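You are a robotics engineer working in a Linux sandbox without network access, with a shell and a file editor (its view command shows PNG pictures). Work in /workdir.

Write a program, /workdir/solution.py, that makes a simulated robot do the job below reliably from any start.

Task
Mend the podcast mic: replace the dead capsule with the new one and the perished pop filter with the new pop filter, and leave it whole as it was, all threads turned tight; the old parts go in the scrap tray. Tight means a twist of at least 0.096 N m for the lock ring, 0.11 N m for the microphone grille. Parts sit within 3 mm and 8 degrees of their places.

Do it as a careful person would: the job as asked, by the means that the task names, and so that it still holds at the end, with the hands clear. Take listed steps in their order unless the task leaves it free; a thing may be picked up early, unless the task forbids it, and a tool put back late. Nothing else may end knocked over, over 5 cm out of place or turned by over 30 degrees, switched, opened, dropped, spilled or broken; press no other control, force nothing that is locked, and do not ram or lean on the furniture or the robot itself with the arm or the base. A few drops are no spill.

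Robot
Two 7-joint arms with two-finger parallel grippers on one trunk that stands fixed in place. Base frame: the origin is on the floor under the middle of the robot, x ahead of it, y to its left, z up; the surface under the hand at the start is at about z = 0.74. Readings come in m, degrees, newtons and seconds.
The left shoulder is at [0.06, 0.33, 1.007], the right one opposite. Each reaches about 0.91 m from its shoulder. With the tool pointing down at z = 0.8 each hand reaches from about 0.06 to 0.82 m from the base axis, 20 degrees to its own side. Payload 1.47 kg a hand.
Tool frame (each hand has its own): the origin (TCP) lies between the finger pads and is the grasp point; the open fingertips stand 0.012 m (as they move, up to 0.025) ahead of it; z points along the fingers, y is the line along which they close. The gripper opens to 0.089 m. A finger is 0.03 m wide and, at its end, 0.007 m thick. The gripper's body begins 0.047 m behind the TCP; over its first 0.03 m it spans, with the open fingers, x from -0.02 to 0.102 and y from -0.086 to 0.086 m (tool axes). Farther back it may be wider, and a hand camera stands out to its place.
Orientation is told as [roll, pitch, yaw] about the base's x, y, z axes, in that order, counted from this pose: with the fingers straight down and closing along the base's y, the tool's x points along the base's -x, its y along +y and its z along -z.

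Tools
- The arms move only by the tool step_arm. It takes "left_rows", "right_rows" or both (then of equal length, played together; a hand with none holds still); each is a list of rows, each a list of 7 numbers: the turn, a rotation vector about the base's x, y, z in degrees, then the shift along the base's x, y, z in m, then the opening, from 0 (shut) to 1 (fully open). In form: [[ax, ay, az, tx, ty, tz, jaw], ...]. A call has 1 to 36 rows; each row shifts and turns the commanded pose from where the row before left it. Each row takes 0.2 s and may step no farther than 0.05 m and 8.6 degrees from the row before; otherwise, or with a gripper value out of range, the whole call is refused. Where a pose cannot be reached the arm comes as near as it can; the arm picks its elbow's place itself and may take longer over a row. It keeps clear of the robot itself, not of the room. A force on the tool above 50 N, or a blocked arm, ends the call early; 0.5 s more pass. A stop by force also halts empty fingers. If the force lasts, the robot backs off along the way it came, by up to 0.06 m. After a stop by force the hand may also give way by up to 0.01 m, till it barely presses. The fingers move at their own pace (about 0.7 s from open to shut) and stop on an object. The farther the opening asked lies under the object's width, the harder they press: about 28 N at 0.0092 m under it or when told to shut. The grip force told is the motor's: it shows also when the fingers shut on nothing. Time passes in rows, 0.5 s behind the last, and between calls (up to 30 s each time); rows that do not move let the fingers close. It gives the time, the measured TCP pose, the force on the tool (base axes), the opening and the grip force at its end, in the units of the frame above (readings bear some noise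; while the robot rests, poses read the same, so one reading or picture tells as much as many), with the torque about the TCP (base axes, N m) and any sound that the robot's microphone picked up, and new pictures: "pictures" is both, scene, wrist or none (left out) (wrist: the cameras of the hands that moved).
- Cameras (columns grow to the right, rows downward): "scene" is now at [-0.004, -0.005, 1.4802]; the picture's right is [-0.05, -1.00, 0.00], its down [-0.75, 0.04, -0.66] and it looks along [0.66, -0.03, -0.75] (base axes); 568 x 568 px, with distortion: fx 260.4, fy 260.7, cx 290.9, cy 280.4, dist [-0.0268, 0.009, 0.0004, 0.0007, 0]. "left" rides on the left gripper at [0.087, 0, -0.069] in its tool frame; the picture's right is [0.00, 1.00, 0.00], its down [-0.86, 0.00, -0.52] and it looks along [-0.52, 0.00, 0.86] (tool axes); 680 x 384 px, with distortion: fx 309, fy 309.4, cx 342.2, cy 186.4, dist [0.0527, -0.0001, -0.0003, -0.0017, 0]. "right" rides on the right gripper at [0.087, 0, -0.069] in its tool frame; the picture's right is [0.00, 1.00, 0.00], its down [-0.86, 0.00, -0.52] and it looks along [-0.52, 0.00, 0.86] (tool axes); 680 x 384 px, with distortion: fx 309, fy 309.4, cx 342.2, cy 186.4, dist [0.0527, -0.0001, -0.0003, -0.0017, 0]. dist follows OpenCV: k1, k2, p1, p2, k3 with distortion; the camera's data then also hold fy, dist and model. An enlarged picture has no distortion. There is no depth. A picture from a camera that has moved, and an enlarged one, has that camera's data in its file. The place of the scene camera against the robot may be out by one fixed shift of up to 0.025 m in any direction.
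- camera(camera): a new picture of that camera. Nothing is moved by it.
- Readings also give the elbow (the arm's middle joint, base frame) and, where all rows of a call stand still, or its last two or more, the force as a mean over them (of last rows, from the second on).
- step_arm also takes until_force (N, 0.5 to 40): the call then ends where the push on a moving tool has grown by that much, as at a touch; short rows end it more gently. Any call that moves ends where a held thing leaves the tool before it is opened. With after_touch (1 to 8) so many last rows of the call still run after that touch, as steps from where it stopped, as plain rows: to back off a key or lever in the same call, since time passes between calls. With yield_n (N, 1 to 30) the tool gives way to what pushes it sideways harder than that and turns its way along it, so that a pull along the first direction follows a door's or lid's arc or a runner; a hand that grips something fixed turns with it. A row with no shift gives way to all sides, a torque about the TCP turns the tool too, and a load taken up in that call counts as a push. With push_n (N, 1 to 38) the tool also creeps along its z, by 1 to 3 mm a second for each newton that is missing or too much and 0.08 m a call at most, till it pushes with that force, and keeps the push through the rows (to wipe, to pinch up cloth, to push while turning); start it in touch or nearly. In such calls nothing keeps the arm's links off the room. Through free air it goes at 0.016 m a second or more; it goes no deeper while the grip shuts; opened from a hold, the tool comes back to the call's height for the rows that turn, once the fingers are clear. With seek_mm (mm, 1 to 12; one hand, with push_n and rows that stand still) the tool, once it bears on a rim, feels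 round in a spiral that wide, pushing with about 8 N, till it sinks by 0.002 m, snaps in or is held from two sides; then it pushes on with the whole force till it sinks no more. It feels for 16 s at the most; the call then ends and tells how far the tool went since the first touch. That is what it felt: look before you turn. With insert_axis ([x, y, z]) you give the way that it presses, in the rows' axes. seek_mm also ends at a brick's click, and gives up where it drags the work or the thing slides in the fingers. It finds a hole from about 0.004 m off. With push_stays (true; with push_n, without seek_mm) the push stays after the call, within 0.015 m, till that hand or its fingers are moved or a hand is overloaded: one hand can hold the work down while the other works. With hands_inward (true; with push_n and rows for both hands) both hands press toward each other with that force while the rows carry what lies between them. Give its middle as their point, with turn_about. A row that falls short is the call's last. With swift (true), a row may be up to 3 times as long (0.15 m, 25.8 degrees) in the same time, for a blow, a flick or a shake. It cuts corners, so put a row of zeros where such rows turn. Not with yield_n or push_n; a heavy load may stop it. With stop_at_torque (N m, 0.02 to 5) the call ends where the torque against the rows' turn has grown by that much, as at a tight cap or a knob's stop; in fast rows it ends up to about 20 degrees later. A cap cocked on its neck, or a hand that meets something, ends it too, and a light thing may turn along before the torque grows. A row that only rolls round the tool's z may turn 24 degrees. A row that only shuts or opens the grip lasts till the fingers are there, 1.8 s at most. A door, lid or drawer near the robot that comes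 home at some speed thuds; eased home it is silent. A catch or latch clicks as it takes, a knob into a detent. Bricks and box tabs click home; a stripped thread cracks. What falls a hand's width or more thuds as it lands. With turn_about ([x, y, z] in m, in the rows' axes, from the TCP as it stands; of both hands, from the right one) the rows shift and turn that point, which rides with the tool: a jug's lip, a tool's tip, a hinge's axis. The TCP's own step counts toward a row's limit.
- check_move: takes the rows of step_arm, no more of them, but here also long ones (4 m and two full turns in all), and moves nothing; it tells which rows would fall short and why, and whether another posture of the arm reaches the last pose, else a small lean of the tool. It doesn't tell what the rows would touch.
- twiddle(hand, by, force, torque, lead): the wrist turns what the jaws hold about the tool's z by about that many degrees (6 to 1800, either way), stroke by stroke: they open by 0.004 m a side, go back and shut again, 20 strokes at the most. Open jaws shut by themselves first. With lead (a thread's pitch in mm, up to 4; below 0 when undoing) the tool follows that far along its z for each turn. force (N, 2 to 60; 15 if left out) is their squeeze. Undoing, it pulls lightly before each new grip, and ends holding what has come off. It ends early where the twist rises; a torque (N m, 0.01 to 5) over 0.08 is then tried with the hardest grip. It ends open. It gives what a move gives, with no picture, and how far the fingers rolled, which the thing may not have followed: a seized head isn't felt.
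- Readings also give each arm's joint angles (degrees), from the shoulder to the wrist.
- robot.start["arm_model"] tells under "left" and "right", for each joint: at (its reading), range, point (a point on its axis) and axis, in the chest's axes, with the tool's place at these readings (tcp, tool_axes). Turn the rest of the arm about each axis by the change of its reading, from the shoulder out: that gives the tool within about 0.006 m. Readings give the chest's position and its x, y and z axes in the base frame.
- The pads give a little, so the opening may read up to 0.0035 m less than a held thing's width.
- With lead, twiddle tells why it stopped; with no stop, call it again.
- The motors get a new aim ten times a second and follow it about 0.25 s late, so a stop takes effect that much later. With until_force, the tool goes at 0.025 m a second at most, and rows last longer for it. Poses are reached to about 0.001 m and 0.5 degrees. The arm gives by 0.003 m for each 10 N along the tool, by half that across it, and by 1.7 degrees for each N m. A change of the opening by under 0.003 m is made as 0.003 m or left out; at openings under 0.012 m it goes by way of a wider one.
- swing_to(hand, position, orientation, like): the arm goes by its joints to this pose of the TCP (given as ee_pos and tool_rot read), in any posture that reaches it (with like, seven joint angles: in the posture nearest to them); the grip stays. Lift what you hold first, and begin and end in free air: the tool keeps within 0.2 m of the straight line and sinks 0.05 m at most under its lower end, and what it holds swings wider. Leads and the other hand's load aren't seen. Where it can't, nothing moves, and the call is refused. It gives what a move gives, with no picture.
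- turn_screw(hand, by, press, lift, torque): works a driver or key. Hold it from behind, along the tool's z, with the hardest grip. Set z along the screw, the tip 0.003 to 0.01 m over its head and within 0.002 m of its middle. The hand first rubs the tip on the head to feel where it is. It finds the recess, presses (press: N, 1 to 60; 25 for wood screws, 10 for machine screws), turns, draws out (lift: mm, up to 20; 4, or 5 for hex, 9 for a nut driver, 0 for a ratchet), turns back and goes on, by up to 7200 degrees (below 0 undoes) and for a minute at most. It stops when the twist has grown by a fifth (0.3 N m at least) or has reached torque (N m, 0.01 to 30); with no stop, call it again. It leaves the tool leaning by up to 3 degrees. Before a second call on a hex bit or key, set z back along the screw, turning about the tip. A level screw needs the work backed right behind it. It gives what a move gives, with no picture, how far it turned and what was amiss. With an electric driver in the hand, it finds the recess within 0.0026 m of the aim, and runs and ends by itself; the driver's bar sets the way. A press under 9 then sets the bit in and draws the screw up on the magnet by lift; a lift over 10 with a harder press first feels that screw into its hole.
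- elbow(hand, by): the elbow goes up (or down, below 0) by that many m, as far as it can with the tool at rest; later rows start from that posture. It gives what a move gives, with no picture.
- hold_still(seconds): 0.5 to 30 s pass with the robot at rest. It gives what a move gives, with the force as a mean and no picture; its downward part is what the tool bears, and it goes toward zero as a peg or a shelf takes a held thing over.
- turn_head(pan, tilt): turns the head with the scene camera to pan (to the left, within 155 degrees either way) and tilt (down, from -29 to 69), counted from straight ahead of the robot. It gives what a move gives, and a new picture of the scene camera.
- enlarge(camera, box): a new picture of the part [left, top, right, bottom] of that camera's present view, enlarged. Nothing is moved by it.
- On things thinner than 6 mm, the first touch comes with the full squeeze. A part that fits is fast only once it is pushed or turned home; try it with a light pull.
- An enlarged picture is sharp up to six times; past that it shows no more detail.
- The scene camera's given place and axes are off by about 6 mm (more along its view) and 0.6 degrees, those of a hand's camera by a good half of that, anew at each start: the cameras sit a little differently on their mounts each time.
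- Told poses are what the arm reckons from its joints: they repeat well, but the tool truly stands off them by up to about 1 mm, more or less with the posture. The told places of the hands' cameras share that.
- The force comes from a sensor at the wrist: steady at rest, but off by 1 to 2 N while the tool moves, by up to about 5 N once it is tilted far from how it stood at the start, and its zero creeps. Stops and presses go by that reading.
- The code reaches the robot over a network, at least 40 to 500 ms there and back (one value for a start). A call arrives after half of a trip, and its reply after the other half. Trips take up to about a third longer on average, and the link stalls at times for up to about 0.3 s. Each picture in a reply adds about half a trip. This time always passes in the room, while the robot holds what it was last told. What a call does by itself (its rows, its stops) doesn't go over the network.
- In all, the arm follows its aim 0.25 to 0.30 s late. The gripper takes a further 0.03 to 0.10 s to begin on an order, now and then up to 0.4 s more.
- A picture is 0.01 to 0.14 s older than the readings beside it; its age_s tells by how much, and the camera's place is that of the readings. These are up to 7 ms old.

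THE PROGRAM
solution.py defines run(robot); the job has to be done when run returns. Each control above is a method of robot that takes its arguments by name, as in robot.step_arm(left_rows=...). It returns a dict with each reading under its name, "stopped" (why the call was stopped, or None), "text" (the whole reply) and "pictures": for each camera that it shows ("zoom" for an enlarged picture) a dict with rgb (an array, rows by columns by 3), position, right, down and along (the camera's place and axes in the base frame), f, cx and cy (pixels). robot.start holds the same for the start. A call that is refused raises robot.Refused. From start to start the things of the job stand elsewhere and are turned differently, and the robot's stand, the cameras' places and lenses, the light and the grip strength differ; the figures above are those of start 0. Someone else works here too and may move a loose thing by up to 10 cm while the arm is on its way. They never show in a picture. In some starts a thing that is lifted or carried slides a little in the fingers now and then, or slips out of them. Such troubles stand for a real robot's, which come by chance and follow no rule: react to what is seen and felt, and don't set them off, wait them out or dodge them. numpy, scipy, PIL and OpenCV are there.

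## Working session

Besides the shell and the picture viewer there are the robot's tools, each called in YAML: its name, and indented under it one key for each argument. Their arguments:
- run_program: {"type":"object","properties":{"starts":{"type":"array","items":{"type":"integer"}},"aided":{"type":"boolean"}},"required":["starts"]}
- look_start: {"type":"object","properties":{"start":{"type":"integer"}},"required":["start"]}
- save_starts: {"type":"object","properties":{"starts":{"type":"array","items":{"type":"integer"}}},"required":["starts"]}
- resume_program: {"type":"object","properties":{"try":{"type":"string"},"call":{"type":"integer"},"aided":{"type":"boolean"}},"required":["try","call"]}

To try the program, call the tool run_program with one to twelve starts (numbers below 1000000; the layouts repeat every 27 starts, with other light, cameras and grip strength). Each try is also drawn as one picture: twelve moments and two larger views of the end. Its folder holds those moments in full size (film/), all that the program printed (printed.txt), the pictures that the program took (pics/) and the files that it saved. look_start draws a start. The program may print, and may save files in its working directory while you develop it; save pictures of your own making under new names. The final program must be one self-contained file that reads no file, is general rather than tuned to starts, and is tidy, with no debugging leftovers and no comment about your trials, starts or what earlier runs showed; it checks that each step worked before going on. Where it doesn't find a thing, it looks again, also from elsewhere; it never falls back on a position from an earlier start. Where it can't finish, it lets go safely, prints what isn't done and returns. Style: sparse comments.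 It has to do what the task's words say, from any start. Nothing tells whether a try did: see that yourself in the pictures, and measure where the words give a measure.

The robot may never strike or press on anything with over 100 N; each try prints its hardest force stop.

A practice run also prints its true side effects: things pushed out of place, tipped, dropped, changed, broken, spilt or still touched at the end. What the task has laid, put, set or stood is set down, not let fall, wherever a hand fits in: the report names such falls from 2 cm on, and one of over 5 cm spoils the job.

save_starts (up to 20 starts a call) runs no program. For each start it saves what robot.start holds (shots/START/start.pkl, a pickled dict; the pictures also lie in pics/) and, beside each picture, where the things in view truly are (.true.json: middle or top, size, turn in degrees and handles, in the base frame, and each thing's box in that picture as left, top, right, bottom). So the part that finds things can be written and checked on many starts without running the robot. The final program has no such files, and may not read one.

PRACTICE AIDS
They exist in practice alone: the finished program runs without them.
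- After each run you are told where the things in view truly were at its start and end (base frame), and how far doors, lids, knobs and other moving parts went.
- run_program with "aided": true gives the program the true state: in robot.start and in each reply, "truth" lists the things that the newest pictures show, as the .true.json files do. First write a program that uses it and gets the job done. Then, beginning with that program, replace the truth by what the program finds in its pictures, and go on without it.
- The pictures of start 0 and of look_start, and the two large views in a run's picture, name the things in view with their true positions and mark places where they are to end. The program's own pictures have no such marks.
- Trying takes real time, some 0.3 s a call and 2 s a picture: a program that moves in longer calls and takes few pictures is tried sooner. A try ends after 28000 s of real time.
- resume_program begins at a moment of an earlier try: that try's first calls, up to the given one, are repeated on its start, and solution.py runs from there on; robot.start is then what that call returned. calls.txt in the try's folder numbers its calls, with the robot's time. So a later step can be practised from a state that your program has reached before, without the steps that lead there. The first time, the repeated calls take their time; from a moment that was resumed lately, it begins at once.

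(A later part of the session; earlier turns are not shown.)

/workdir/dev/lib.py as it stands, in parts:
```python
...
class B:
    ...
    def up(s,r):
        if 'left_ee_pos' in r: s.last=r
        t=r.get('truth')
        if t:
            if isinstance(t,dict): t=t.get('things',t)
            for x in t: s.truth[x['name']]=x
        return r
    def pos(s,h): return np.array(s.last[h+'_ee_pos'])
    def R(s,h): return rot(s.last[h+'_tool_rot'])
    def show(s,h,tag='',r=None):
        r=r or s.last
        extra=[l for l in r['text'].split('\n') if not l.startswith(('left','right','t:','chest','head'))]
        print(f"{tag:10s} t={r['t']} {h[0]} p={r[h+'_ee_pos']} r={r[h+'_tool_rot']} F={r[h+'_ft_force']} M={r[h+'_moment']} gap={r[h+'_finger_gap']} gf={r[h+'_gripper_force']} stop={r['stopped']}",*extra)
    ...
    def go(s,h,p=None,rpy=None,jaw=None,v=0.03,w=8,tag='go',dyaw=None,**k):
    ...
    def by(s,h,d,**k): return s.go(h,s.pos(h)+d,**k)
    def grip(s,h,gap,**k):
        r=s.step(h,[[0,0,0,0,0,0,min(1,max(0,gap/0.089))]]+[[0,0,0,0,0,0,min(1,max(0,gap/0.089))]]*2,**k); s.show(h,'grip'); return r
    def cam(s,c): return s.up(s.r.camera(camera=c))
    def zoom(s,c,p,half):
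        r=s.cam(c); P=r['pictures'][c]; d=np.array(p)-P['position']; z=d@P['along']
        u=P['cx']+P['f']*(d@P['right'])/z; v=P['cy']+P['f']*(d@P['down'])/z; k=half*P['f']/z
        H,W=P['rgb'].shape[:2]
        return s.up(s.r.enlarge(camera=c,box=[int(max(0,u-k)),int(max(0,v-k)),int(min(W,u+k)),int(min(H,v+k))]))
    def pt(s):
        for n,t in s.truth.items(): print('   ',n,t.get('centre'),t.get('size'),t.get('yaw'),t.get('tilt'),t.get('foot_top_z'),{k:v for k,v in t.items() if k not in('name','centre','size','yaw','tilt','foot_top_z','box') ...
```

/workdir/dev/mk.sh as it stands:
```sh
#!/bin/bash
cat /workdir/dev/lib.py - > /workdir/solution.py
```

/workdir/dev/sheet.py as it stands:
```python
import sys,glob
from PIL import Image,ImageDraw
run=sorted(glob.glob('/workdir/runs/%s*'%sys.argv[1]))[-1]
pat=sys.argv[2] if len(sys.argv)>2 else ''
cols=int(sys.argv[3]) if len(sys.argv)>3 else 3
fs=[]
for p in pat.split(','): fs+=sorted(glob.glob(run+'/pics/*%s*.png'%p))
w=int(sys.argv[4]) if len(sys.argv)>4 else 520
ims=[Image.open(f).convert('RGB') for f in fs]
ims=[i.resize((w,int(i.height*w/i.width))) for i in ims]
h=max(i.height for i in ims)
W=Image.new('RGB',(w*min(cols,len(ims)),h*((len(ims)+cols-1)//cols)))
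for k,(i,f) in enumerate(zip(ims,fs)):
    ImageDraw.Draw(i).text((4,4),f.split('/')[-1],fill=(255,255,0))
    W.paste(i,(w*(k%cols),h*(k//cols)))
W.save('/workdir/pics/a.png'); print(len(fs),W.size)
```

```bash
cd /workdir; cat runs/005*/printed.txt | grep -E "^(\{|pull|turn)" | cut -c1-140; tail -3 runs/005*/calls.txt
```

```text
turn       t=58.9 r p=[0.6175, 0.0267, 0.8745] r=[0.1, -0.4, -35.0] F=[2.6, -1.1, 0.0] M=[0.01, -0.04, -0.03] gap=0.0451 gf=16.1 stop=None
turn       t=61.0 r p=[0.6174, 0.0275, 0.8748] r=[0.0, -0.2, 54.9] F=[3.1, 0.1, -0.1] M=[0.16, 0.11, -0.01] gap=0.0451 gf=16.4 stop=None
pull       t=62.0 r p=[0.6174, 0.0275, 0.8748] r=[0.0, -0.3, 55.0] F=[3.6, 0.8, -1.4] M=[0.06, 0.01, -0.02] gap=0.0451 gf=15.6 stop=None
{'name': 'microphone grille', 'centre': [0.617, 0.027, 0.86], 'size': [0.047, 0.047, 0.067], 'yaw': -172.0, 'tilt': 0, 'foot_top_z': [0.827,
turn       t=72.6 r p=[0.6171, 0.0269, 0.875] r=[-0.1, 0.0, -35.1] F=[-0.6, -0.6, 1.5] M=[-0.01, 0.0, -0.01] gap=0.0451 gf=18.7 stop=None
turn       t=74.6 r p=[0.6171, 0.0269, 0.8754] r=[0.0, 0.0, 55.0] F=[-0.3, 0.0, 2.4] M=[-0.02, 0.0, 0.02] gap=0.0451 gf=18.3 stop=None
pull       t=75.7 r p=[0.6171, 0.0269, 0.8754] r=[0.0, 0.0, 54.9] F=[0.5, 0.5, -1.4] M=[0.03, -0.02, 0.02] gap=0.0451 gf=18.2 stop=None
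{'name': 'microphone grille', 'centre': [0.617, 0.027, 0.861], 'size': [0.047, 0.047, 0.067], 'yaw': 8.0, 'tilt': 0, 'foot_top_z': [0.827, 0
turn       t=86.3 r p=[0.6171, 0.0269, 0.8748] r=[0.0, -0.2, -35.0] F=[-0.1, -0.2, -0.2] M=[0.01, 0.0, 0.02] gap=0.0451 gf=18.5 stop=None
turn       t=88.3 r p=[0.6172, 0.0273, 0.8751] r=[0.0, -0.2, 54.9] F=[-0.2, -0.2, 1.9] M=[-0.02, 0.04, 0.02] gap=0.0451 gf=19.1 stop=None
pull       t=89.3 r p=[0.6172, 0.0273, 0.8752] r=[0.0, -0.2, 54.8] F=[0.3, 0.4, -1.9] M=[0.05, -0.02, 0.02] gap=0.0451 gf=18.4 stop=None
{'name': 'microphone grille', 'centre': [0.617, 0.027, 0.861], 'size': [0.047, 0.047, 0.067], 'yaw': -172.0, 'tilt': 0, 'foot_top_z': [0.828
turn       t=100.2 r p=[0.617, 0.0273, 0.8752] r=[0.0, -0.1, -35.0] F=[-0.2, -0.2, 2.4] M=[-0.02, 0.01, -0.02] gap=0.0451 gf=15.8 stop=None
turn       t=102.3 r p=[0.6171, 0.0271, 0.8755] r=[0.0, -0.1, 55.3] F=[-0.1, -0.1, 2.4] M=[-0.02, 0.0, 0.0] gap=0.0451 gf=16.1 stop=None
pull       t=103.5 r p=[0.6171, 0.0271, 0.8755] r=[0.0, -0.1, 55.2] F=[0.2, 0.4, -1.8] M=[0.04, -0.04, 0.02] gap=0.0451 gf=15.7 stop=None
{'name': 'microphone grille', 'centre': [0.617, 0.027, 0.862], 'size': [0.047, 0.047, 0.067], 'yaw': 9.0, 'tilt': 0, 'foot_top_z': [0.828, 0
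turn       t=114.5 r p=[0.6165, 0.0277, 0.8751] r=[-0.1, -0.2, -34.9] F=[-4.2, -2.1, 2.4] M=[0.01, 0.0, -0.01] gap=0.0447 gf=16.1 stop=None
turn       t=116.5 r p=[0.6168, 0.0268, 0.8755] r=[-0.1, 0.3, 55.3] F=[-3.3, -3.5, 2.7] M=[0.02, 0.03, -0.02] gap=0.0447 gf=16.4 stop=None
pull       t=117.5 r p=[0.6168, 0.0269, 0.8755] r=[-0.1, 0.4, 55.3] F=[-2.9, -2.7, -0.2] M=[-0.01, 0.0, -0.01] gap=0.0447 gf=16.5 stop=None
{'name': 'microphone grille', 'centre': [0.617, 0.027, 0.862], 'size': [0.047, 0.047, 0.067], 'yaw': -171.0, 'tilt': 0, 'foot_top_z': [0.829
74 118.6 s step_arm
75 118.9 s camera
76 121.1 s step_arm
```

```bash
cd /workdir; dev/mk.sh <<'EOF'
def run(robot):
    b=B(robot); h='right'
    m=np.array([0.617,0.027])
    b.go(h,dyaw=-90,w=22)
    b.go(h,[m[0],m[1],0.876])
    for k in range(4):
        r=b.up(robot.twiddle(hand=h,by=-360,force=15,lead=-1)); b.show(h,'twiddle')
        print({k:v for k,v in r.items() if not k.startswith(('left','right','text','truth'))})
        b.cam(h); print(b.truth['microphone grille'],b.truth['podcast mic'])
        if r['right_gripper_force']>5: break
EOF
```

```text
(no output)
```

resume_program:
  try: "005_start4"
  call: 76
  aided: true

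```text
start 4: the program ran to its end; ended at 143 s after 4 calls; force stops 0; side effects: mc grille is still touched; picture: runs/006_start4/film.png
truly, at the start (base frame, m): podcast mic middle [0.617, 0.027, 0.795], turned -50.0 degrees; new capsule middle [0.57, -0.252, 0.765], turned -18.0 degrees; new pop filter middle [0.658, -0.184, 0.755], turned 150.0 degrees; foam windshield middle [0.617, 0.027, 0.875], turned -50.0 degrees; microphone grille middle [0.617, 0.027, 0.86], turned -50.0 degrees; scrap top [0.613, 0.298, 0.744], turned -123.0 degrees; scrap tray middle [0.613, 0.298, 0.752], turned -123.0 degrees; spares board middle [0.597, -0.279, 0.745], turned -91.0 degrees
truly, at the end (base frame, m): podcast mic middle [0.617, 0.027, 0.795], turned -50.0 degrees; new capsule middle [0.57, -0.252, 0.765], turned -18.0 degrees; new pop filter middle [0.658, -0.184, 0.755], turned 150.0 degrees; foam windshield middle [0.451, -0.081, 0.768], turned -51.0 degrees; microphone grille middle [0.617, 0.028, 0.868], turned 79.0 degrees; scrap top [0.613, 0.298, 0.744], turned -123.0 degrees; microphone leaflet middle [0.887, 0.017, 0.873], turned -100.0 degrees; scrap tray middle [0.613, 0.298, 0.752], turned -123.0 degrees; spares board middle [0.597, -0.279, 0.745], turned -91.0 degrees
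go         t=122.9 r p=[0.6177, 0.0276, 0.8745] r=[-0.1, -0.2, -35.1] F=[0.1, -0.2, 0.0] M=[0.03, 0.0, 0.0] gap=0.0605 gf=0.0 stop=None
go         t=123.9 r p=[0.6165, 0.0277, 0.8758] r=[-0.1, -0.2, -34.8] F=[-0.1, -0.2, 0.0] M=[0.03, -0.02, 0.0] gap=0.0605 gf=0.0 stop=None
twiddle    t=142.3 r p=[0.6167, 0.0274, 0.8811] r=[-0.1, 0.1, 34.6] F=[-0.1, -0.2, -0.5] M=[0.03, -0.02, -0.01] gap=0.0447 gf=28.0 stop=it has come off its thread and is still held fingers rolled: -250.0 strokes: 2 stopped: it has come off its thread and is still held
{'stopped': 'it has come off its thread and is still held', 't': 142.3, 'chest position': [0.0, 0.0001, 1.0069], 'chest axes': [[1.0, 0.0, 0.0], [0.0, 1.0, 0.0], [0.0, 0.0, 1.0]], 'head pan, tilt': [6.5, 48.0], 'fingers rolled': -250.0, 'strokes': 2, 'pictures': {}}
{'name': 'microphone grille', 'centre': [0.617, 0.028, 0.868], 'size': [0.047, 0.047, 0.067], 'yaw': 79.0, 'tilt': 0, 'foot_top_z': [0.834, 0.901]} {'name': 'podcast mic', 'centre': [0.617, 0.027, 0.795], 'size': [0.132, 0.132, 0.11], 'yaw': -50.0, 'tilt': 0, 'foot_top_z': [0.74, 0.85]}
```

```bash
cd /workdir; dev/mk.sh <<'EOF'
def run(robot):
    b=B(robot); h='right'
    m=np.array([0.617,0.027])
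    b.go(h,[m[0],m[1],0.885],v=0.003)
    b.go(h,[m[0],m[1],0.91],v=0.005)
    b.go(h,[m[0],m[1],0.965],v=0.01)
    b.go(h,[0.45,-0.18,0.95],[0,0,0])
    b.go(h,[0.45,-0.18,0.80])
    b.by(h,[0,0,-0.03],v=0.002,until_force=2)
    b.grip(h,0.089)
    b.by(h,[0,0,0.16])
    b.zoom('scene',[m[0],m[1],0.84],0.06)
    b.go(h,[m[0],m[1],0.93])
    b.zoom(h,[m[0],m[1],0.85],0.045)
    b.pt()
EOF
```

```text
(no output)
```

resume_program:
  try: "006_start4"
  call: 80
  aided: true

```text
start 4: the program ran to its end; ended at 163 s after 13 calls; force stops 0; side effects: none; picture: runs/007_start4/film.png
truly, at the start (base frame, m): podcast mic middle [0.617, 0.027, 0.795], turned -50.0 degrees; new capsule middle [0.57, -0.252, 0.765], turned -18.0 degrees; new pop filter middle [0.658, -0.184, 0.755], turned 150.0 degrees; foam windshield middle [0.617, 0.027, 0.875], turned -50.0 degrees; microphone grille middle [0.617, 0.027, 0.86], turned -50.0 degrees; scrap top [0.613, 0.298, 0.744], turned -123.0 degrees; scrap tray middle [0.613, 0.298, 0.752], turned -123.0 degrees; spares board middle [0.597, -0.279, 0.745], turned -91.0 degrees
truly, at the end (base frame, m): podcast mic middle [0.617, 0.027, 0.795], turned -50.0 degrees; new capsule middle [0.57, -0.252, 0.765], turned -18.0 degrees; new pop filter middle [0.658, -0.184, 0.755], turned 150.0 degrees; foam windshield middle [0.451, -0.081, 0.768], turned -51.0 degrees; lock ring middle [0.617, 0.027, 0.855], turned -50.0 degrees; microphone grille middle [0.452, -0.18, 0.773], turned 45.0 degrees; perished pop filter middle [0.618, 0.028, 0.874], turned -44.0 degrees; scrap top [0.613, 0.298, 0.744], turned -123.0 degrees; microphone leaflet middle [0.887, 0.017, 0.873], turned -100.0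 degrees; scrap tray middle [0.613, 0.298, 0.752], turned -123.0 degrees; spares board middle [0.597, -0.279, 0.745], turned -91.0 degrees
    t=144.0 r p=[0.6166, 0.027, 0.8853] r=[-0.1, 0.1, 34.7] F=[0.1, -0.1, -0.5] M=[0.01, 0.01, 0.0] gap=0.0447 gf=27.9 stop=None
go         t=145.8 r p=[0.617, 0.0269, 0.9104] r=[-0.1, 0.0, 34.6] F=[-0.1, -0.4, -0.6] M=[0.06, -0.02, -0.01] gap=0.0447 gf=27.9 stop=None
go         t=147.8 r p=[0.6168, 0.0268, 0.9649] r=[-0.1, 0.1, 34.7] F=[-0.1, -0.1, -0.5] M=[0.02, -0.01, 0.01] gap=0.0447 gf=28.0 stop=None
go         t=150.5 r p=[0.4496, -0.1799, 0.9494] r=[-0.1, -0.1, 0.0] F=[-0.2, -0.4, -0.4] M=[0.05, -0.02, 0.0] gap=0.0447 gf=27.9 stop=None
go         t=152.3 r p=[0.4511, -0.1799, 0.7991] r=[0.0, 0.0, 0.0] F=[-0.1, -0.1, -0.6] M=[0.02, 0.0, 0.0] gap=0.0447 gf=27.5 stop=None
go         t=154.2 r p=[0.4513, -0.1803, 0.7932] r=[0.0, 0.0, 0.0] F=[-0.2, -0.1, 0.5] M=[0.01, 0.0, 0.0] gap=0.0447 gf=28.0 stop=stopped in row 5 (right hand): the force on the tool changed by as much as was asked; the commanded pose now lies on the row's line, as far along as the tool got stopped in row 5 (right hand): the force on the tool changed by as much as was asked; the commanded pose now lies on the row's line, as far along as the tool got
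grip       t=156.0 r p=[0.4513, -0.1804, 0.7932] r=[0.0, 0.0, 0.0] F=[-0.2, -0.2, 0.0] M=[0.03, -0.02, 0.0] gap=0.0888 gf=0.0 stop=None
go         t=158.0 r p=[0.4514, -0.18, 0.9541] r=[0.0, -0.1, 0.0] F=[-0.1, -0.2, -0.2] M=[0.02, -0.01, 0.0] gap=0.0888 gf=0.1 stop=None
go         t=162.3 r p=[0.6174, 0.0258, 0.9299] r=[0.0, -0.1, 0.0] F=[0.1, 0.0, 0.0] M=[-0.01, 0.01, 0.0] gap=0.0888 gf=0.1 stop=None
    podcast mic [0.617, 0.027, 0.795] [0.132, 0.132, 0.11] -50.0 0 [0.74, 0.85] {}
    new capsule [0.57, -0.252, 0.765] [0.028, 0.028, 0.038] -18.0 0 [0.746, 0.784] {}
    new pop filter [0.658, -0.184, 0.755] [0.036, 0.036, 0.018] 150.0 0 [0.746, 0.764] {}
    foam windshield [0.451, -0.081, 0.768] [0.058, 0.056, 0.057] -51.0 0 [0.74, 0.797] {}
    microphone grille [0.452, -0.18, 0.773] [0.047, 0.047, 0.067] 45.0 0 [0.74, 0.807] {}
    scrap None [0.144, 0.114] -123.0 None None {'top': [0.613, 0.298, 0.744]}
    microphone leaflet [0.887, 0.017, 0.873] [0.42, 0.193, 0.265] -100.0 0 [0.74, 1.005] {}
    scrap tray [0.613, 0.298, 0.752] [0.15, 0.12, 0.025] -123.0 0 [0.74, 0.765] {}
    spares board [0.597, -0.279, 0.745] [0.32, 0.17, 0.011] -91.0 0 [0.74, 0.751] {}
    lock ring [0.617, 0.027, 0.855] [0.035, 0.035, 0.021] -50.0 0 [0.844, 0.865] {}
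    perished pop filter [0.618, 0.028, 0.874] [0.036, 0.036, 0.018] -44.0 0 [0.865, 0.883] {}
```

```bash
cd /workdir; python3 dev/sheet.py 007 zoom 2 560; tail -2 runs/007*/calls.txt
```

```text
2 (1120, 560)
92 162.6 s camera
93 163.1 s enlarge
```

View /workdir/pics/a.png

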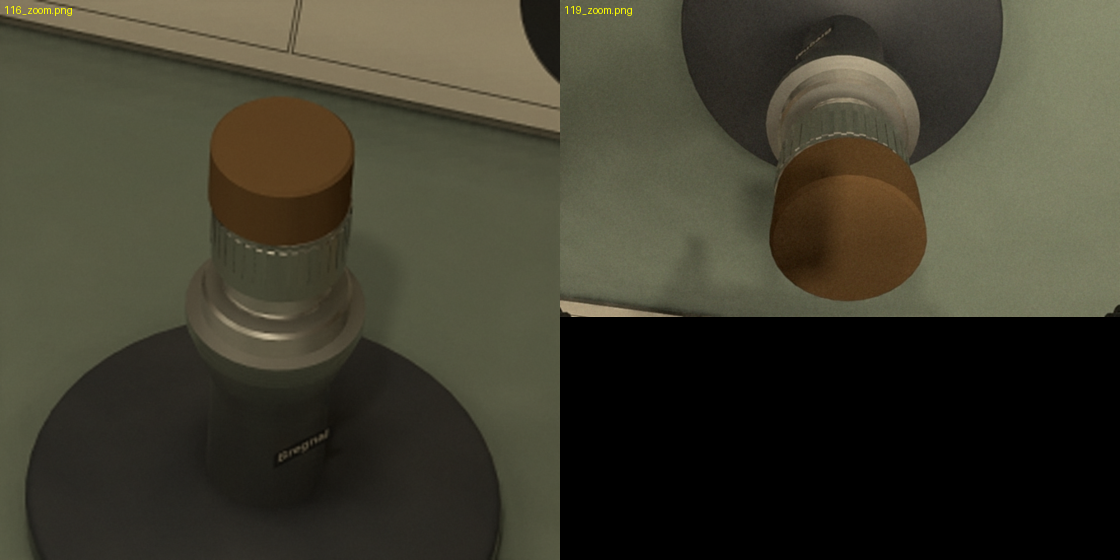

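```bash
cd /workdir; sed -i "s/stop={r\['stopped'\]}\",\*extra)/stop={str(r['stopped'])[:70]}\",*[e[:200] for e in extra if not e.startswith('stopped in')])/" dev/lib.py
dev/mk.sh <<'EOF'
def run(robot):
    b=B(robot); h='right'
    m=np.array([0.6172,0.0272])
    b.go(h,[m[0],m[1],0.892],jaw=0.55,v=0.01)
    for g in (0.04,0.036,0.033,0.030): b.grip(h,g)
    for i in range(4): b.by(h,[0,0,0.004],tag='lift',v=0.002)
    b.go(h,[m[0],m[1],0.94],v=0.01,pictures='wrist')
    b.go(h,[0.45,0.02,0.94],[0,0,0])
    b.go(h,[0.45,0.02,0.78])
    b.by(h,[0,0,-0.03],v=0.002,until_force=2)
    b.grip(h,0.089)
    b.by(h,[0,0,0.16])
    b.zoom('scene',[m[0],m[1],0.84],0.06)
    b.go(h,[m[0],m[1],0.92])
    b.zoom(h,[m[0],m[1],0.86],0.04)
    b.pt()
EOF
```

```text
(no output)
```

resume_program:
  try: "007_start4"
  call: 93
  aided: true

```text
start 4: the program ran to its end; ended at 195 s after 20 calls; force stops 0; side effects: none; picture: runs/008_start4/film.png
truly, at the start (base frame, m): podcast mic middle [0.617, 0.027, 0.795], turned -50.0 degrees; new capsule middle [0.57, -0.252, 0.765], turned -18.0 degrees; new pop filter middle [0.658, -0.184, 0.755], turned 150.0 degrees; foam windshield middle [0.617, 0.027, 0.875], turned -50.0 degrees; microphone grille middle [0.617, 0.027, 0.86], turned -50.0 degrees; scrap top [0.613, 0.298, 0.744], turned -123.0 degrees; scrap tray middle [0.613, 0.298, 0.752], turned -123.0 degrees; spares board middle [0.597, -0.279, 0.745], turned -91.0 degrees
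truly, at the end (base frame, m): podcast mic middle [0.617, 0.027, 0.795], turned -50.0 degrees; new capsule middle [0.57, -0.252, 0.765], turned -18.0 degrees; damping ring middle [0.617, 0.028, 0.857], turned -50.0 degrees; new pop filter middle [0.658, -0.184, 0.755], turned 150.0 degrees; foam windshield middle [0.451, -0.081, 0.768], turned -51.0 degrees; lock ring middle [0.617, 0.027, 0.855], turned -50.0 degrees; microphone grille middle [0.452, -0.179, 0.773], turned 45.0 degrees; dead capsule middle [0.617, 0.028, 0.855], turned -50.0 degrees; perished pop filter middle [0.451, 0.021, 0.749], turned -44.0 degrees; scrap top [0.613, 0.298, 0.744], turned -123.0 degrees; microphone leaflet middle [0.887, 0.017, 0.873], turned -100.0 degrees; scrap tray middle [0.613, 0.298, 0.752], turned -123.0 degrees; spares board middle [0.597, -0.279, 0.745], turned -91.0 degrees
, 0.8994] r=[0.0, 0.0, 0.0] F=[0.2, -0.4, -0.1] M=[0.05, 0.03, 0.0] gap=0.0328 gf=9.0 stop=None
lift       t=176.8 r p=[0.6168, 0.0277, 0.9039] r=[0.0, -0.1, 0.0] F=[-0.2, -0.2, -0.4] M=[0.02, -0.03, 0.0] gap=0.0332 gf=9.0 stop=None
lift       t=178.2 r p=[0.6166, 0.0276, 0.9068] r=[0.0, -0.1, 0.0] F=[-0.3, -0.4, -0.4] M=[0.06, -0.04, 0.0] gap=0.0328 gf=9.4 stop=None
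go         t=180.0 r p=[0.6172, 0.0276, 0.9408] r=[0.0, -0.1, 0.1] F=[0.0, -0.3, -0.3] M=[0.04, 0.01, 0.0] gap=0.0332 gf=8.6 stop=None
go         t=182.2 r p=[0.4501, 0.0191, 0.9397] r=[-0.1, -0.1, 0.0] F=[0.2, -0.4, -0.4] M=[0.04, 0.01, 0.0] gap=0.0332 gf=9.7 stop=None
go         t=184.2 r p=[0.4498, 0.0209, 0.7795] r=[0.0, 0.0, 0.0] F=[-0.2, -0.4, -0.6] M=[0.05, -0.03, 0.0] gap=0.0332 gf=9.2 stop=None
go         t=186.9 r p=[0.4502, 0.0208, 0.7662] r=[0.0, 0.0, 0.0] F=[0.0, 0.1, 0.1] M=[0.01, 0.0, 0.0] gap=0.0332 gf=9.2 stop=stopped in row 9 (right hand): the force on the tool changed by as muc
grip       t=188.8 r p=[0.4503, 0.0206, 0.7661] r=[0.0, 0.0, 0.0] F=[0.1, -0.2, 0.0] M=[0.02, 0.02, 0.0] gap=0.0888 gf=0.1 stop=None
go         t=190.8 r p=[0.4503, 0.02, 0.9271] r=[0.0, -0.1, 0.0] F=[0.1, -0.3, -0.1] M=[0.03, 0.0, 0.0] gap=0.0888 gf=0.0 stop=None
go         t=193.7 r p=[0.6167, 0.028, 0.9192] r=[0.0, 0.1, 0.0] F=[0.0, 0.0, 0.0] M=[0.01, 0.0, -0.01] gap=0.0888 gf=0.0 stop=None
    podcast mic [0.617, 0.027, 0.795] [0.132, 0.132, 0.11] -50.0 0 [0.74, 0.85] {}
    new capsule [0.57, -0.252, 0.765] [0.028, 0.028, 0.038] -18.0 0 [0.746, 0.784] {}
    new pop filter [0.658, -0.184, 0.755] [0.036, 0.036, 0.018] 150.0 0 [0.746, 0.764] {}
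    foam windshield [0.451, -0.081, 0.768] [0.058, 0.056, 0.057] -51.0 0 [0.74, 0.797] {}
    lock ring [0.617, 0.027, 0.855] [0.035, 0.035, 0.021] -50.0 0 [0.844, 0.865] {}
    microphone grille [0.452, -0.179, 0.773] [0.047, 0.047, 0.067] 45.0 0 [0.74, 0.807] {}
    perished pop filter [0.451, 0.021, 0.749] [0.036, 0.036, 0.018] -44.0 0 [0.74, 0.758] {}
    scrap None [0.144, 0.114] -123.0 None None {'top': [0.613, 0.298, 0.744]}
    microphone leaflet [0.887, 0.017, 0.873] [0.42, 0.193, 0.265] -100.0 0 [0.74, 1.005] {}
    scrap tray [0.613, 0.298, 0.752] [0.15, 0.12, 0.025] -123.0 0 [0.74, 0.765] {}
    spares board [0.597, -0.279, 0.745] [0.32, 0.17, 0.011] -91.0 0 [0.74, 0.751] {}
    dead capsule [0.617, 0.028, 0.855] [0.028, 0.028, 0.038] -50.0 0 [0.836, 0.874] {}
    damping ring [0.617, 0.028, 0.857] [0.028, 0.028, 0.009] -50.0 0 [0.853, 0.862] {}
```

```bash
cd /workdir; cat > dev/last.py <<'EOF'
import sys,glob
from PIL import Image,ImageDraw
run=sorted(glob.glob('/workdir/runs/%s*'%sys.argv[1]))[-1]
pat=sys.argv[2]; n=int(sys.argv[3]); w=int(sys.argv[4]) if len(sys.argv)>4 else 520
cols=int(sys.argv[5]) if len(sys.argv)>5 else 3
fs=sorted(glob.glob(run+'/pics/*%s*.png'%pat),key=lambda f:int(f.split('/')[-1].split('_')[0]))[-n:]
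ims=[Image.open(f).convert('RGB') for f in fs]
ims=[i.resize((w,int(i.height*w/i.width))) for i in ims]
h=max(i.height for i in ims)
W=Image.new('RGB',(w*min(cols,len(ims)),h*((len(ims)+cols-1)//cols)))
for k,(i,f) in enumerate(zip(ims,fs)):
    ImageDraw.Draw(i).text((4,4),f.split('/')[-1],fill=(255,255,0))
    W.paste(i,(w*(k%cols),h*(k//cols)))
W.save('/workdir/pics/a.png'); print(len(fs),W.size)
EOF
python3 dev/last.py 008 zoom 2; tail -1 runs/008*/calls.txt; head -12 runs/008*/printed.txt
```

```text
2 (1040, 520)
113 194.4 s enlarge
go         t=166.4 r p=[0.6171, 0.028, 0.8915] r=[0.0, 0.0, 0.1] F=[0.1, -0.5, 0.0] M=[0.07, 0.01, 0.0] gap=0.0487 gf=0.0 stop=None
grip       t=168.0 r p=[0.6173, 0.0279, 0.8917] r=[0.0, 0.0, 0.0] F=[0.1, -0.4, -0.1] M=[0.06, 0.01, 0.0] gap=0.0399 gf=0.0 stop=None
grip       t=169.4 r p=[0.6173, 0.0279, 0.8917] r=[0.0, 0.0, 0.0] F=[0.1, -0.2, -0.1] M=[0.03, 0.01, 0.0] gap=0.0359 gf=0.1 stop=None
grip       t=170.9 r p=[0.6173, 0.0278, 0.8918] r=[0.0, 0.0, 0.0] F=[-0.1, -0.4, 0.1] M=[0.04, 0.0, 0.0] gap=0.0336 gf=0.8 stop=None
grip       t=172.5 r p=[0.6173, 0.0278, 0.8918] r=[0.0, 0.0, 0.0] F=[-0.1, -0.4, 0.1] M=[0.05, -0.01, 0.0] gap=0.0332 gf=8.9 stop=None
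lift       t=173.9 r p=[0.617, 0.0278, 0.8964] r=[0.0, -0.1, 0.0] F=[-0.1, -0.2, -0.1] M=[0.01, -0.01, 0.0] gap=0.0332 gf=8.7 stop=None
lift       t=175.4 r p=[0.6169, 0.0277, 0.8994] r=[0.0, 0.0, 0.0] F=[0.2, -0.4, -0.1] M=[0.05, 0.03, 0.0] gap=0.0328 gf=9.0 stop=None
lift       t=176.8 r p=[0.6168, 0.0277, 0.9039] r=[0.0, -0.1, 0.0] F=[-0.2, -0.2, -0.4] M=[0.02, -0.03, 0.0] gap=0.0332 gf=9.0 stop=None
lift       t=178.2 r p=[0.6166, 0.0276, 0.9068] r=[0.0, -0.1, 0.0] F=[-0.3, -0.4, -0.4] M=[0.06, -0.04, 0.0] gap=0.0328 gf=9.4 stop=None
go         t=180.0 r p=[0.6172, 0.0276, 0.9408] r=[0.0, -0.1, 0.1] F=[0.0, -0.3, -0.3] M=[0.04, 0.01, 0.0] gap=0.0332 gf=8.6 stop=None
go         t=182.2 r p=[0.4501, 0.0191, 0.9397] r=[-0.1, -0.1, 0.0] F=[0.2, -0.4, -0.4] M=[0.04, 0.01, 0.0] gap=0.0332 gf=9.7 stop=None
go         t=184.2 r p=[0.4498, 0.0209, 0.7795] r=[0.0, 0.0, 0.0] F=[-0.2, -0.4, -0.6] M=[0.05, -0.03, 0.0] gap=0.0332 gf=9.2 stop=None
```

View /workdir/pics/a.png

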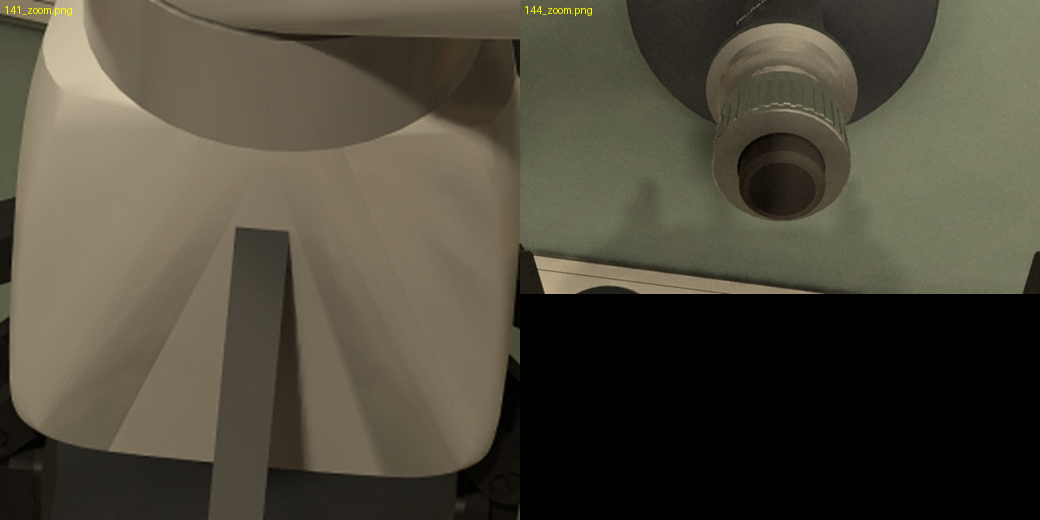

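```bash
cd /workdir; dev/mk.sh <<'EOF'
def run(robot):
    b=B(robot); h='right'
    f=[0.4503,0.0207]
    b.go(h,[*f,0.92])
    b.go(h,[*f,0.80],jaw=0.55)
    b.go(h,[*f,0.7755],v=0.01)
    for g in (0.04,0.036,0.0325): b.grip(h,g)
    b.by(h,[0,0,0.03],tag='lift',v=0.003)
    b.zoom(h,[*f,0.76],0.05)
    b.pt()
EOF
```

```text
(no output)
```

resume_program:
  try: "008_start4"
  call: 113
  aided: true

```text
start 4: the program ran to its end; ended at 209 s after 9 calls; force stops 0; side effects: mc old filter is still touched; picture: runs/009_start4/film.png
truly, at the start (base frame, m): podcast mic middle [0.617, 0.027, 0.795], turned -50.0 degrees; new capsule middle [0.57, -0.252, 0.765], turned -18.0 degrees; new pop filter middle [0.658, -0.184, 0.755], turned 150.0 degrees; foam windshield middle [0.617, 0.027, 0.875], turned -50.0 degrees; microphone grille middle [0.617, 0.027, 0.86], turned -50.0 degrees; scrap top [0.613, 0.298, 0.744], turned -123.0 degrees; scrap tray middle [0.613, 0.298, 0.752], turned -123.0 degrees; spares board middle [0.597, -0.279, 0.745], turned -91.0 degrees
truly, at the end (base frame, m): podcast mic middle [0.617, 0.027, 0.795], turned -50.0 degrees; new capsule middle [0.57, -0.252, 0.765], turned -18.0 degrees; new pop filter middle [0.658, -0.184, 0.755], turned 150.0 degrees; foam windshield middle [0.451, -0.081, 0.768], turned -51.0 degrees; lock ring middle [0.617, 0.027, 0.855], turned -50.0 degrees; microphone grille middle [0.452, -0.179, 0.773], turned 45.0 degrees; perished pop filter middle [0.451, 0.021, 0.778], turned -44.0 degrees; scrap top [0.613, 0.298, 0.744], turned -123.0 degrees; scrap tray middle [0.613, 0.298, 0.752], turned -123.0 degrees; spares board middle [0.597, -0.279, 0.745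], turned -91.0 degrees; microphone leaflet middle [0.887, 0.017, 0.873], turned -100.0 degrees
go         t=196.8 r p=[0.4496, 0.0203, 0.92] r=[0.0, -0.1, 0.0] F=[0.1, 0.0, 0.0] M=[-0.01, 0.02, 0.0] gap=0.0888 gf=0.1 stop=None
go         t=198.8 r p=[0.4498, 0.0216, 0.8008] r=[-0.1, 0.0, 0.0] F=[0.2, 0.0, 0.0] M=[0.0, 0.03, 0.0] gap=0.0487 gf=0.0 stop=None
go         t=200.2 r p=[0.4509, 0.0208, 0.7755] r=[0.0, -0.1, 0.0] F=[0.0, 0.2, -0.1] M=[-0.02, 0.0, 0.01] gap=0.0487 gf=0.1 stop=None
grip       t=201.8 r p=[0.4509, 0.0203, 0.7754] r=[-0.1, 0.0, 0.0] F=[0.0, -0.1, -0.2] M=[0.01, 0.0, 0.0] gap=0.0399 gf=0.0 stop=None
grip       t=203.4 r p=[0.4509, 0.0203, 0.7754] r=[-0.1, 0.0, 0.0] F=[-0.1, -0.1, -0.3] M=[0.01, -0.02, 0.0] gap=0.0359 gf=0.0 stop=None
grip       t=204.8 r p=[0.4509, 0.0204, 0.7758] r=[-0.1, -0.1, 0.0] F=[0.1, 0.1, 0.9] M=[0.01, -0.01, 0.0] gap=0.0332 gf=3.0 stop=None
lift       t=207.9 r p=[0.4509, 0.0205, 0.805] r=[0.0, 0.0, 0.0] F=[0.3, 0.0, -0.3] M=[0.0, 0.04, -0.01] gap=0.0332 gf=3.2 stop=None
    podcast mic [0.617, 0.027, 0.795] [0.132, 0.132, 0.11] -50.0 0 [0.74, 0.85] {}
    new capsule [0.57, -0.252, 0.765] [0.028, 0.028, 0.038] -18.0 0 [0.746, 0.784] {}
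    damping ring [0.617, 0.028, 0.857] [0.028, 0.028, 0.009] -50.0 0 [0.853, 0.862] {}
    new pop filter [0.658, -0.184, 0.755] [0.036, 0.036, 0.018] 150.0 0 [0.746, 0.764] {}
    foam windshield [0.451, -0.081, 0.768] [0.058, 0.056, 0.057] -51.0 0 [0.74, 0.797] {}
    lock ring [0.617, 0.027, 0.855] [0.035, 0.035, 0.021] -50.0 0 [0.844, 0.865] {}
    microphone grille [0.452, -0.179, 0.773] [0.047, 0.047, 0.067] 45.0 0 [0.74, 0.807] {}
    dead capsule [0.617, 0.028, 0.855] [0.028, 0.028, 0.038] -50.0 0 [0.836, 0.874] {}
    perished pop filter [0.451, 0.021, 0.778] [0.036, 0.036, 0.018] -44.0 0 [0.769, 0.787] {}
    scrap None [0.144, 0.114] -123.0 None None {'top': [0.613, 0.298, 0.744]}
    microphone leaflet [0.887, 0.017, 0.873] [0.42, 0.193, 0.265] -100.0 0 [0.74, 1.005] {}
    scrap tray [0.613, 0.298, 0.752] [0.15, 0.12, 0.025] -123.0 0 [0.74, 0.765] {}
    spares board [0.597, -0.279, 0.745] [0.32, 0.17, 0.011] -91.0 0 [0.74, 0.751] {}
```

```bash
cd /workdir; python3 dev/last.py 009 zoom 1; tail -1 runs/009*/calls.txt
```

```text
1 (520, 294)
122 208.6 s enlarge
```

View /workdir/pics/a.png

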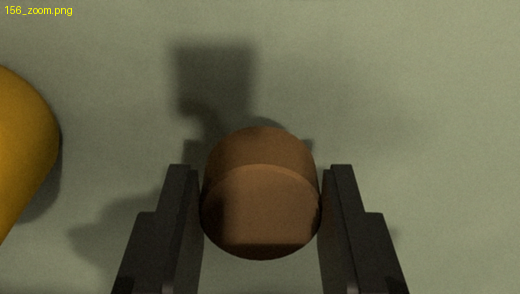

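```bash
cd /workdir; dev/mk.sh <<'EOF'
def run(robot):
    b=B(robot); h='right'
    b.jaw[h]=0.0325/0.089
    b.grip(h,0.028)
    b.go(h,[0.45,-0.02,1.0])
    b.go(h,[0.45,-0.05,1.1],[60,0,0])
    b.go(h,[0.42,-0.05,1.15],[115,0,25])
    b.zoom('scene',b.pos(h)+b.R(h)[:,2]*0.025,0.04)
    b.pt()
EOF
```

```text
(no output)
```

resume_program:
  try: "009_start4"
  call: 122
  aided: true

```text
start 4: the program ran to its end; ended at 219 s after 6 calls; force stops 0; side effects: mc old filter is still touched; picture: runs/010_start4/film.png
truly, at the start (base frame, m): podcast mic middle [0.617, 0.027, 0.795], turned -50.0 degrees; new capsule middle [0.57, -0.252, 0.765], turned -18.0 degrees; new pop filter middle [0.658, -0.184, 0.755], turned 150.0 degrees; foam windshield middle [0.617, 0.027, 0.875], turned -50.0 degrees; microphone grille middle [0.617, 0.027, 0.86], turned -50.0 degrees; scrap top [0.613, 0.298, 0.744], turned -123.0 degrees; scrap tray middle [0.613, 0.298, 0.752], turned -123.0 degrees; spares board middle [0.597, -0.279, 0.745], turned -91.0 degrees
truly, at the end (base frame, m): podcast mic middle [0.617, 0.027, 0.795], turned -50.0 degrees; new capsule middle [0.57, -0.252, 0.765], turned -18.0 degrees; resonator cap middle [0.408, -0.025, 1.163], turned 48.0 degrees; new pop filter middle [0.658, -0.184, 0.755], turned 150.0 degrees; foam windshield middle [0.451, -0.081, 0.768], turned -51.0 degrees; lock ring middle [0.617, 0.027, 0.855], turned -50.0 degrees; microphone grille middle [0.452, -0.179, 0.773], turned 45.0 degrees; dead capsule middle [0.617, 0.028, 0.855], turned -50.0 degrees; perished pop filter middle [0.41, -0.028, 1.161], turned 47.0 degrees; scrap top [0.613, 0.298, 0.744], turned -123.0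 degrees; scrap tray middle [0.613, 0.298, 0.752], turned -123.0 degrees
grip       t=210.4 r p=[0.4512, 0.0202, 0.8047] r=[-0.1, 0.0, 0.0] F=[0.1, -0.2, -0.3] M=[0.03, 0.01, -0.01] gap=0.0332 gf=14.3 stop=None
go         t=212.8 r p=[0.4489, -0.0192, 1.0009] r=[-0.1, 0.0, 0.0] F=[0.0, -0.1, -0.3] M=[0.01, -0.01, -0.01] gap=0.0332 gf=14.6 stop=None
go         t=215.4 r p=[0.4504, -0.051, 1.0999] r=[60.1, 0.3, -0.2] F=[1.7, -1.0, -0.3] M=[0.1, 0.12, 0.2] gap=0.0332 gf=14.5 stop=None
go         t=217.8 r p=[0.4202, -0.0499, 1.1497] r=[115.1, -0.3, 25.1] F=[3.6, -2.2, -1.4] M=[0.01, -0.16, 0.3] gap=0.0332 gf=14.7 stop=None
    podcast mic [0.617, 0.027, 0.795] [0.132, 0.132, 0.11] -50.0 0 [0.74, 0.85] {}
    new capsule [0.57, -0.252, 0.765] [0.028, 0.028, 0.038] -18.0 0 [0.746, 0.784] {}
    new pop filter [0.658, -0.184, 0.755] [0.036, 0.036, 0.018] 150.0 0 [0.746, 0.764] {}
    foam windshield [0.451, -0.081, 0.768] [0.058, 0.056, 0.057] -51.0 0 [0.74, 0.797] {}
    lock ring [0.617, 0.027, 0.855] [0.035, 0.035, 0.021] -50.0 0 [0.844, 0.865] {}
    microphone grille [0.452, -0.179, 0.773] [0.047, 0.047, 0.067] 45.0 0 [0.74, 0.807] {}
    dead capsule [0.617, 0.028, 0.855] [0.028, 0.028, 0.038] -50.0 0 [0.836, 0.874] {}
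    perished pop filter [0.41, -0.028, 1.161] [0.036, 0.036, 0.018] 47.0 115 [1.134, 1.188] {}
    scrap None [0.144, 0.114] -123.0 None None {'top': [0.613, 0.298, 0.744]}
    scrap tray [0.613, 0.298, 0.752] [0.15, 0.12, 0.025] -123.0 0 [0.74, 0.765] {}
    spares board [0.597, -0.279, 0.745] [0.32, 0.17, 0.011] -91.0 0 [0.74, 0.751] {}
    microphone leaflet [0.887, 0.017, 0.873] [0.42, 0.193, 0.265] -100.0 0 [0.74, 1.005] {}
    resonator cap [0.408, -0.025, 1.163] [0.027, 0.027, 0.01] 48.0 115 [1.143, 1.182] {}
```

```bash
cd /workdir; python3 dev/last.py 010 zoom 1; tail -1 runs/010*/calls.txt
```

```text
1 (520, 520)
128 218.5 s enlarge
```

View /workdir/pics/a.png

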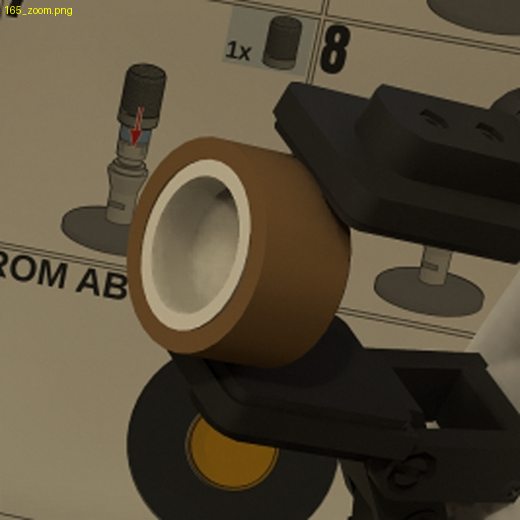

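```bash
cd /workdir; dev/mk.sh <<'EOF'
def run(robot):
    b=B(robot); h='right'
    f=[0.4503,0.0207]
    b.go(h,[*f,0.92])
    b.go(h,[*f,0.80],jaw=0.55)
    b.go(h,[*f,0.768],v=0.01)
    for g in (0.040,0.0347): b.grip(h,g)
    b.by(h,[0,0,0.02],tag='lift',v=0.003)
    b.zoom(h,[*f,0.76],0.05)
    print(b.truth.get('resonator cap'),b.truth['perished pop filter'])
    for g in (0.031,0.027,0.023): b.grip(h,g)
    b.by(h,[0,0,0.03],tag='lift',v=0.003)
    b.zoom(h,[*f,0.76],0.05)
    print(b.truth.get('resonator cap'),b.truth['perished pop filter'])
EOF
```

```text
(no output)
```

resume_program:
  try: "008_start4"
  call: 113
  aided: true

```text
start 4: the program ran to its end; ended at 216 s after 14 calls; force stops 0; side effects: mc old filter is still touched; picture: runs/011_start4/film.png
truly, at the start (base frame, m): podcast mic middle [0.617, 0.027, 0.795], turned -50.0 degrees; new capsule middle [0.57, -0.252, 0.765], turned -18.0 degrees; new pop filter middle [0.658, -0.184, 0.755], turned 150.0 degrees; foam windshield middle [0.617, 0.027, 0.875], turned -50.0 degrees; microphone grille middle [0.617, 0.027, 0.86], turned -50.0 degrees; scrap top [0.613, 0.298, 0.744], turned -123.0 degrees; scrap tray middle [0.613, 0.298, 0.752], turned -123.0 degrees; spares board middle [0.597, -0.279, 0.745], turned -91.0 degrees
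truly, at the end (base frame, m): podcast mic middle [0.617, 0.027, 0.795], turned -50.0 degrees; new capsule middle [0.57, -0.252, 0.765], turned -18.0 degrees; resonator cap middle [0.451, 0.021, 0.745], turned -45.0 degrees; new pop filter middle [0.658, -0.184, 0.755], turned 150.0 degrees; foam windshield middle [0.451, -0.081, 0.768], turned -51.0 degrees; lock ring middle [0.617, 0.027, 0.855], turned -50.0 degrees; microphone grille middle [0.452, -0.179, 0.773], turned 45.0 degrees; dead capsule middle [0.617, 0.028, 0.855], turned -50.0 degrees; perished pop filter middle [0.45, 0.021, 0.798], turned -44.0 degrees; scrap top [0.613, 0.298, 0.744], turned -123.0 degrees; scrap tray middle [0.613, 0.298, 0.752], turned -123.0 degrees; spares board middle [0.597, -0.279, 0.745], turned -91.0 degrees; microphone leaflet middle [0.887, 0.017, 0.873], turned -100.0 degrees
go         t=196.8 r p=[0.4496, 0.0207, 0.9198] r=[0.0, -0.1, 0.0] F=[0.0, 0.1, -0.1] M=[-0.01, 0.01, 0.01] gap=0.0888 gf=0.1 stop=None
go         t=198.6 r p=[0.4503, 0.021, 0.8003] r=[-0.1, 0.0, 0.0] F=[0.3, -0.4, 0.1] M=[0.07, 0.05, 0.0] gap=0.0487 gf=0.1 stop=None
go         t=200.2 r p=[0.451, 0.02, 0.7675] r=[-0.1, 0.0, 0.0] F=[0.1, -0.1, -0.4] M=[-0.01, 0.01, 0.01] gap=0.0487 gf=0.1 stop=None
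grip       t=201.8 r p=[0.4508, 0.0204, 0.7679] r=[0.0, 0.0, 0.0] F=[0.0, -0.1, -0.2] M=[0.01, 0.0, 0.0] gap=0.0399 gf=0.0 stop=None
grip       t=203.4 r p=[0.4508, 0.0204, 0.7679] r=[0.0, 0.0, 0.0] F=[-0.1, -0.1, -0.2] M=[0.01, -0.02, 0.0] gap=0.0353 gf=0.5 stop=None
lift       t=205.7 r p=[0.4505, 0.0207, 0.788] r=[0.0, 0.0, 0.0] F=[-0.1, -0.2, -0.3] M=[0.04, -0.01, 0.0] gap=0.0353 gf=0.6 stop=None
{'name': 'resonator cap', 'centre': [0.451, 0.021, 0.745], 'size': [0.027, 0.027, 0.01], 'yaw': -45.0, 'tilt': 0, 'foot_top_z': [0.74, 0.75]} {'name': 'perished pop filter', 'centre': [0.451, 0.021, 0.769], 'size': [0.036, 0.036, 0.018], 'yaw': -44.0, 'tilt': 0, 'foot_top_z': [0.76, 0.778]}
grip       t=208.2 r p=[0.4505, 0.0207, 0.7877] r=[0.0, 0.0, 0.0] F=[0.1, -0.1, -0.7] M=[0.02, 0.01, 0.0] gap=0.0309 gf=1.2 stop=None
grip       t=209.8 r p=[0.4505, 0.0207, 0.7877] r=[0.0, 0.0, 0.0] F=[0.2, -0.2, -0.5] M=[0.03, 0.04, 0.0] gap=0.0279 gf=2.9 stop=None
grip       t=211.4 r p=[0.4505, 0.0207, 0.7877] r=[0.0, 0.0, 0.0] F=[-0.1, -0.1, -0.4] M=[0.01, -0.01, -0.01] gap=0.0248 gf=4.9 stop=None
lift       t=214.4 r p=[0.4506, 0.0201, 0.8179] r=[0.0, 0.0, 0.0] F=[0.1, -0.2, -0.4] M=[0.04, 0.01, 0.0] gap=0.0248 gf=4.9 stop=None
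{'name': 'resonator cap', 'centre': [0.451, 0.021, 0.745], 'size': [0.027, 0.027, 0.01], 'yaw': -45.0, 'tilt': 0, 'foot_top_z': [0.74, 0.75]} {'name': 'perished pop filter', 'centre': [0.45, 0.021, 0.798], 'size': [0.036, 0.036, 0.018], 'yaw': -44.0, 'tilt': 0, 'foot_top_z': [0.789, 0.807]}
```

```bash
cd /workdir; python3 dev/last.py 011 zoom 2; tail -1 runs/011*/calls.txt
```

```text
2 (1040, 294)
127 215.2 s enlarge
```

View /workdir/pics/a.png

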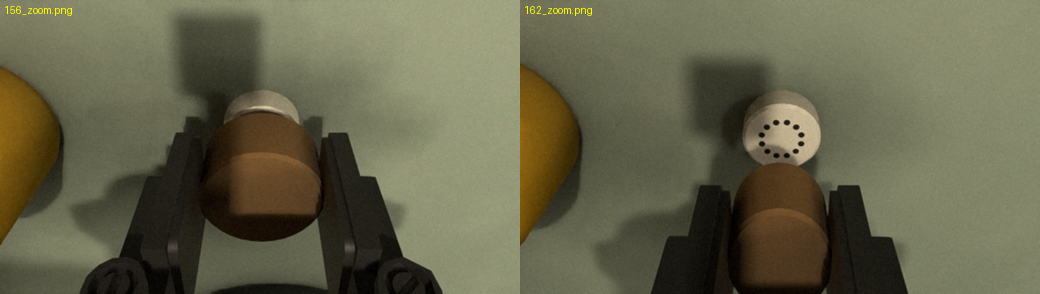

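```bash
cd /workdir; dev/mk.sh <<'EOF'
def run(robot):
    b=B(robot); h='right'
    b.jaw[h]=0.023/0.089
    m=np.array([0.6172,0.0272])
    b.go(h,[0.45,0.10,0.82])
    b.go(h,[0.45,0.10,0.78])
    b.by(h,[0,0,-0.03],v=0.002,until_force=2)
    b.grip(h,0.05)
    b.by(h,[0,0,0.16])
    b.go(h,[m[0],m[1],0.93],[0,0,-60])
    b.go(h,[m[0],m[1],0.873],v=0.01)
    b.grip(h,0.026)
    for i in range(8): b.go(h,dyaw=4,tag='turn')
    for k in range(4):
        r=b.up(robot.twiddle(hand=h,by=-720,force=15,lead=-1)); b.show(h,'twiddle')
        b.cam(h); print(b.truth['lock ring'],b.truth['podcast mic'])
        if r['right_gripper_force']>5: break
    b.jaw[h]=0.026/0.089
    b.go(h,[m[0],m[1],0.89],v=0.003)
    b.go(h,[m[0],m[1],0.92],v=0.005)
    b.zoom('scene',[m[0],m[1],0.86],0.05)
    b.zoom(h,[m[0],m[1],0.86],0.05)
    b.pt()
EOF
```

```text
(no output)
```

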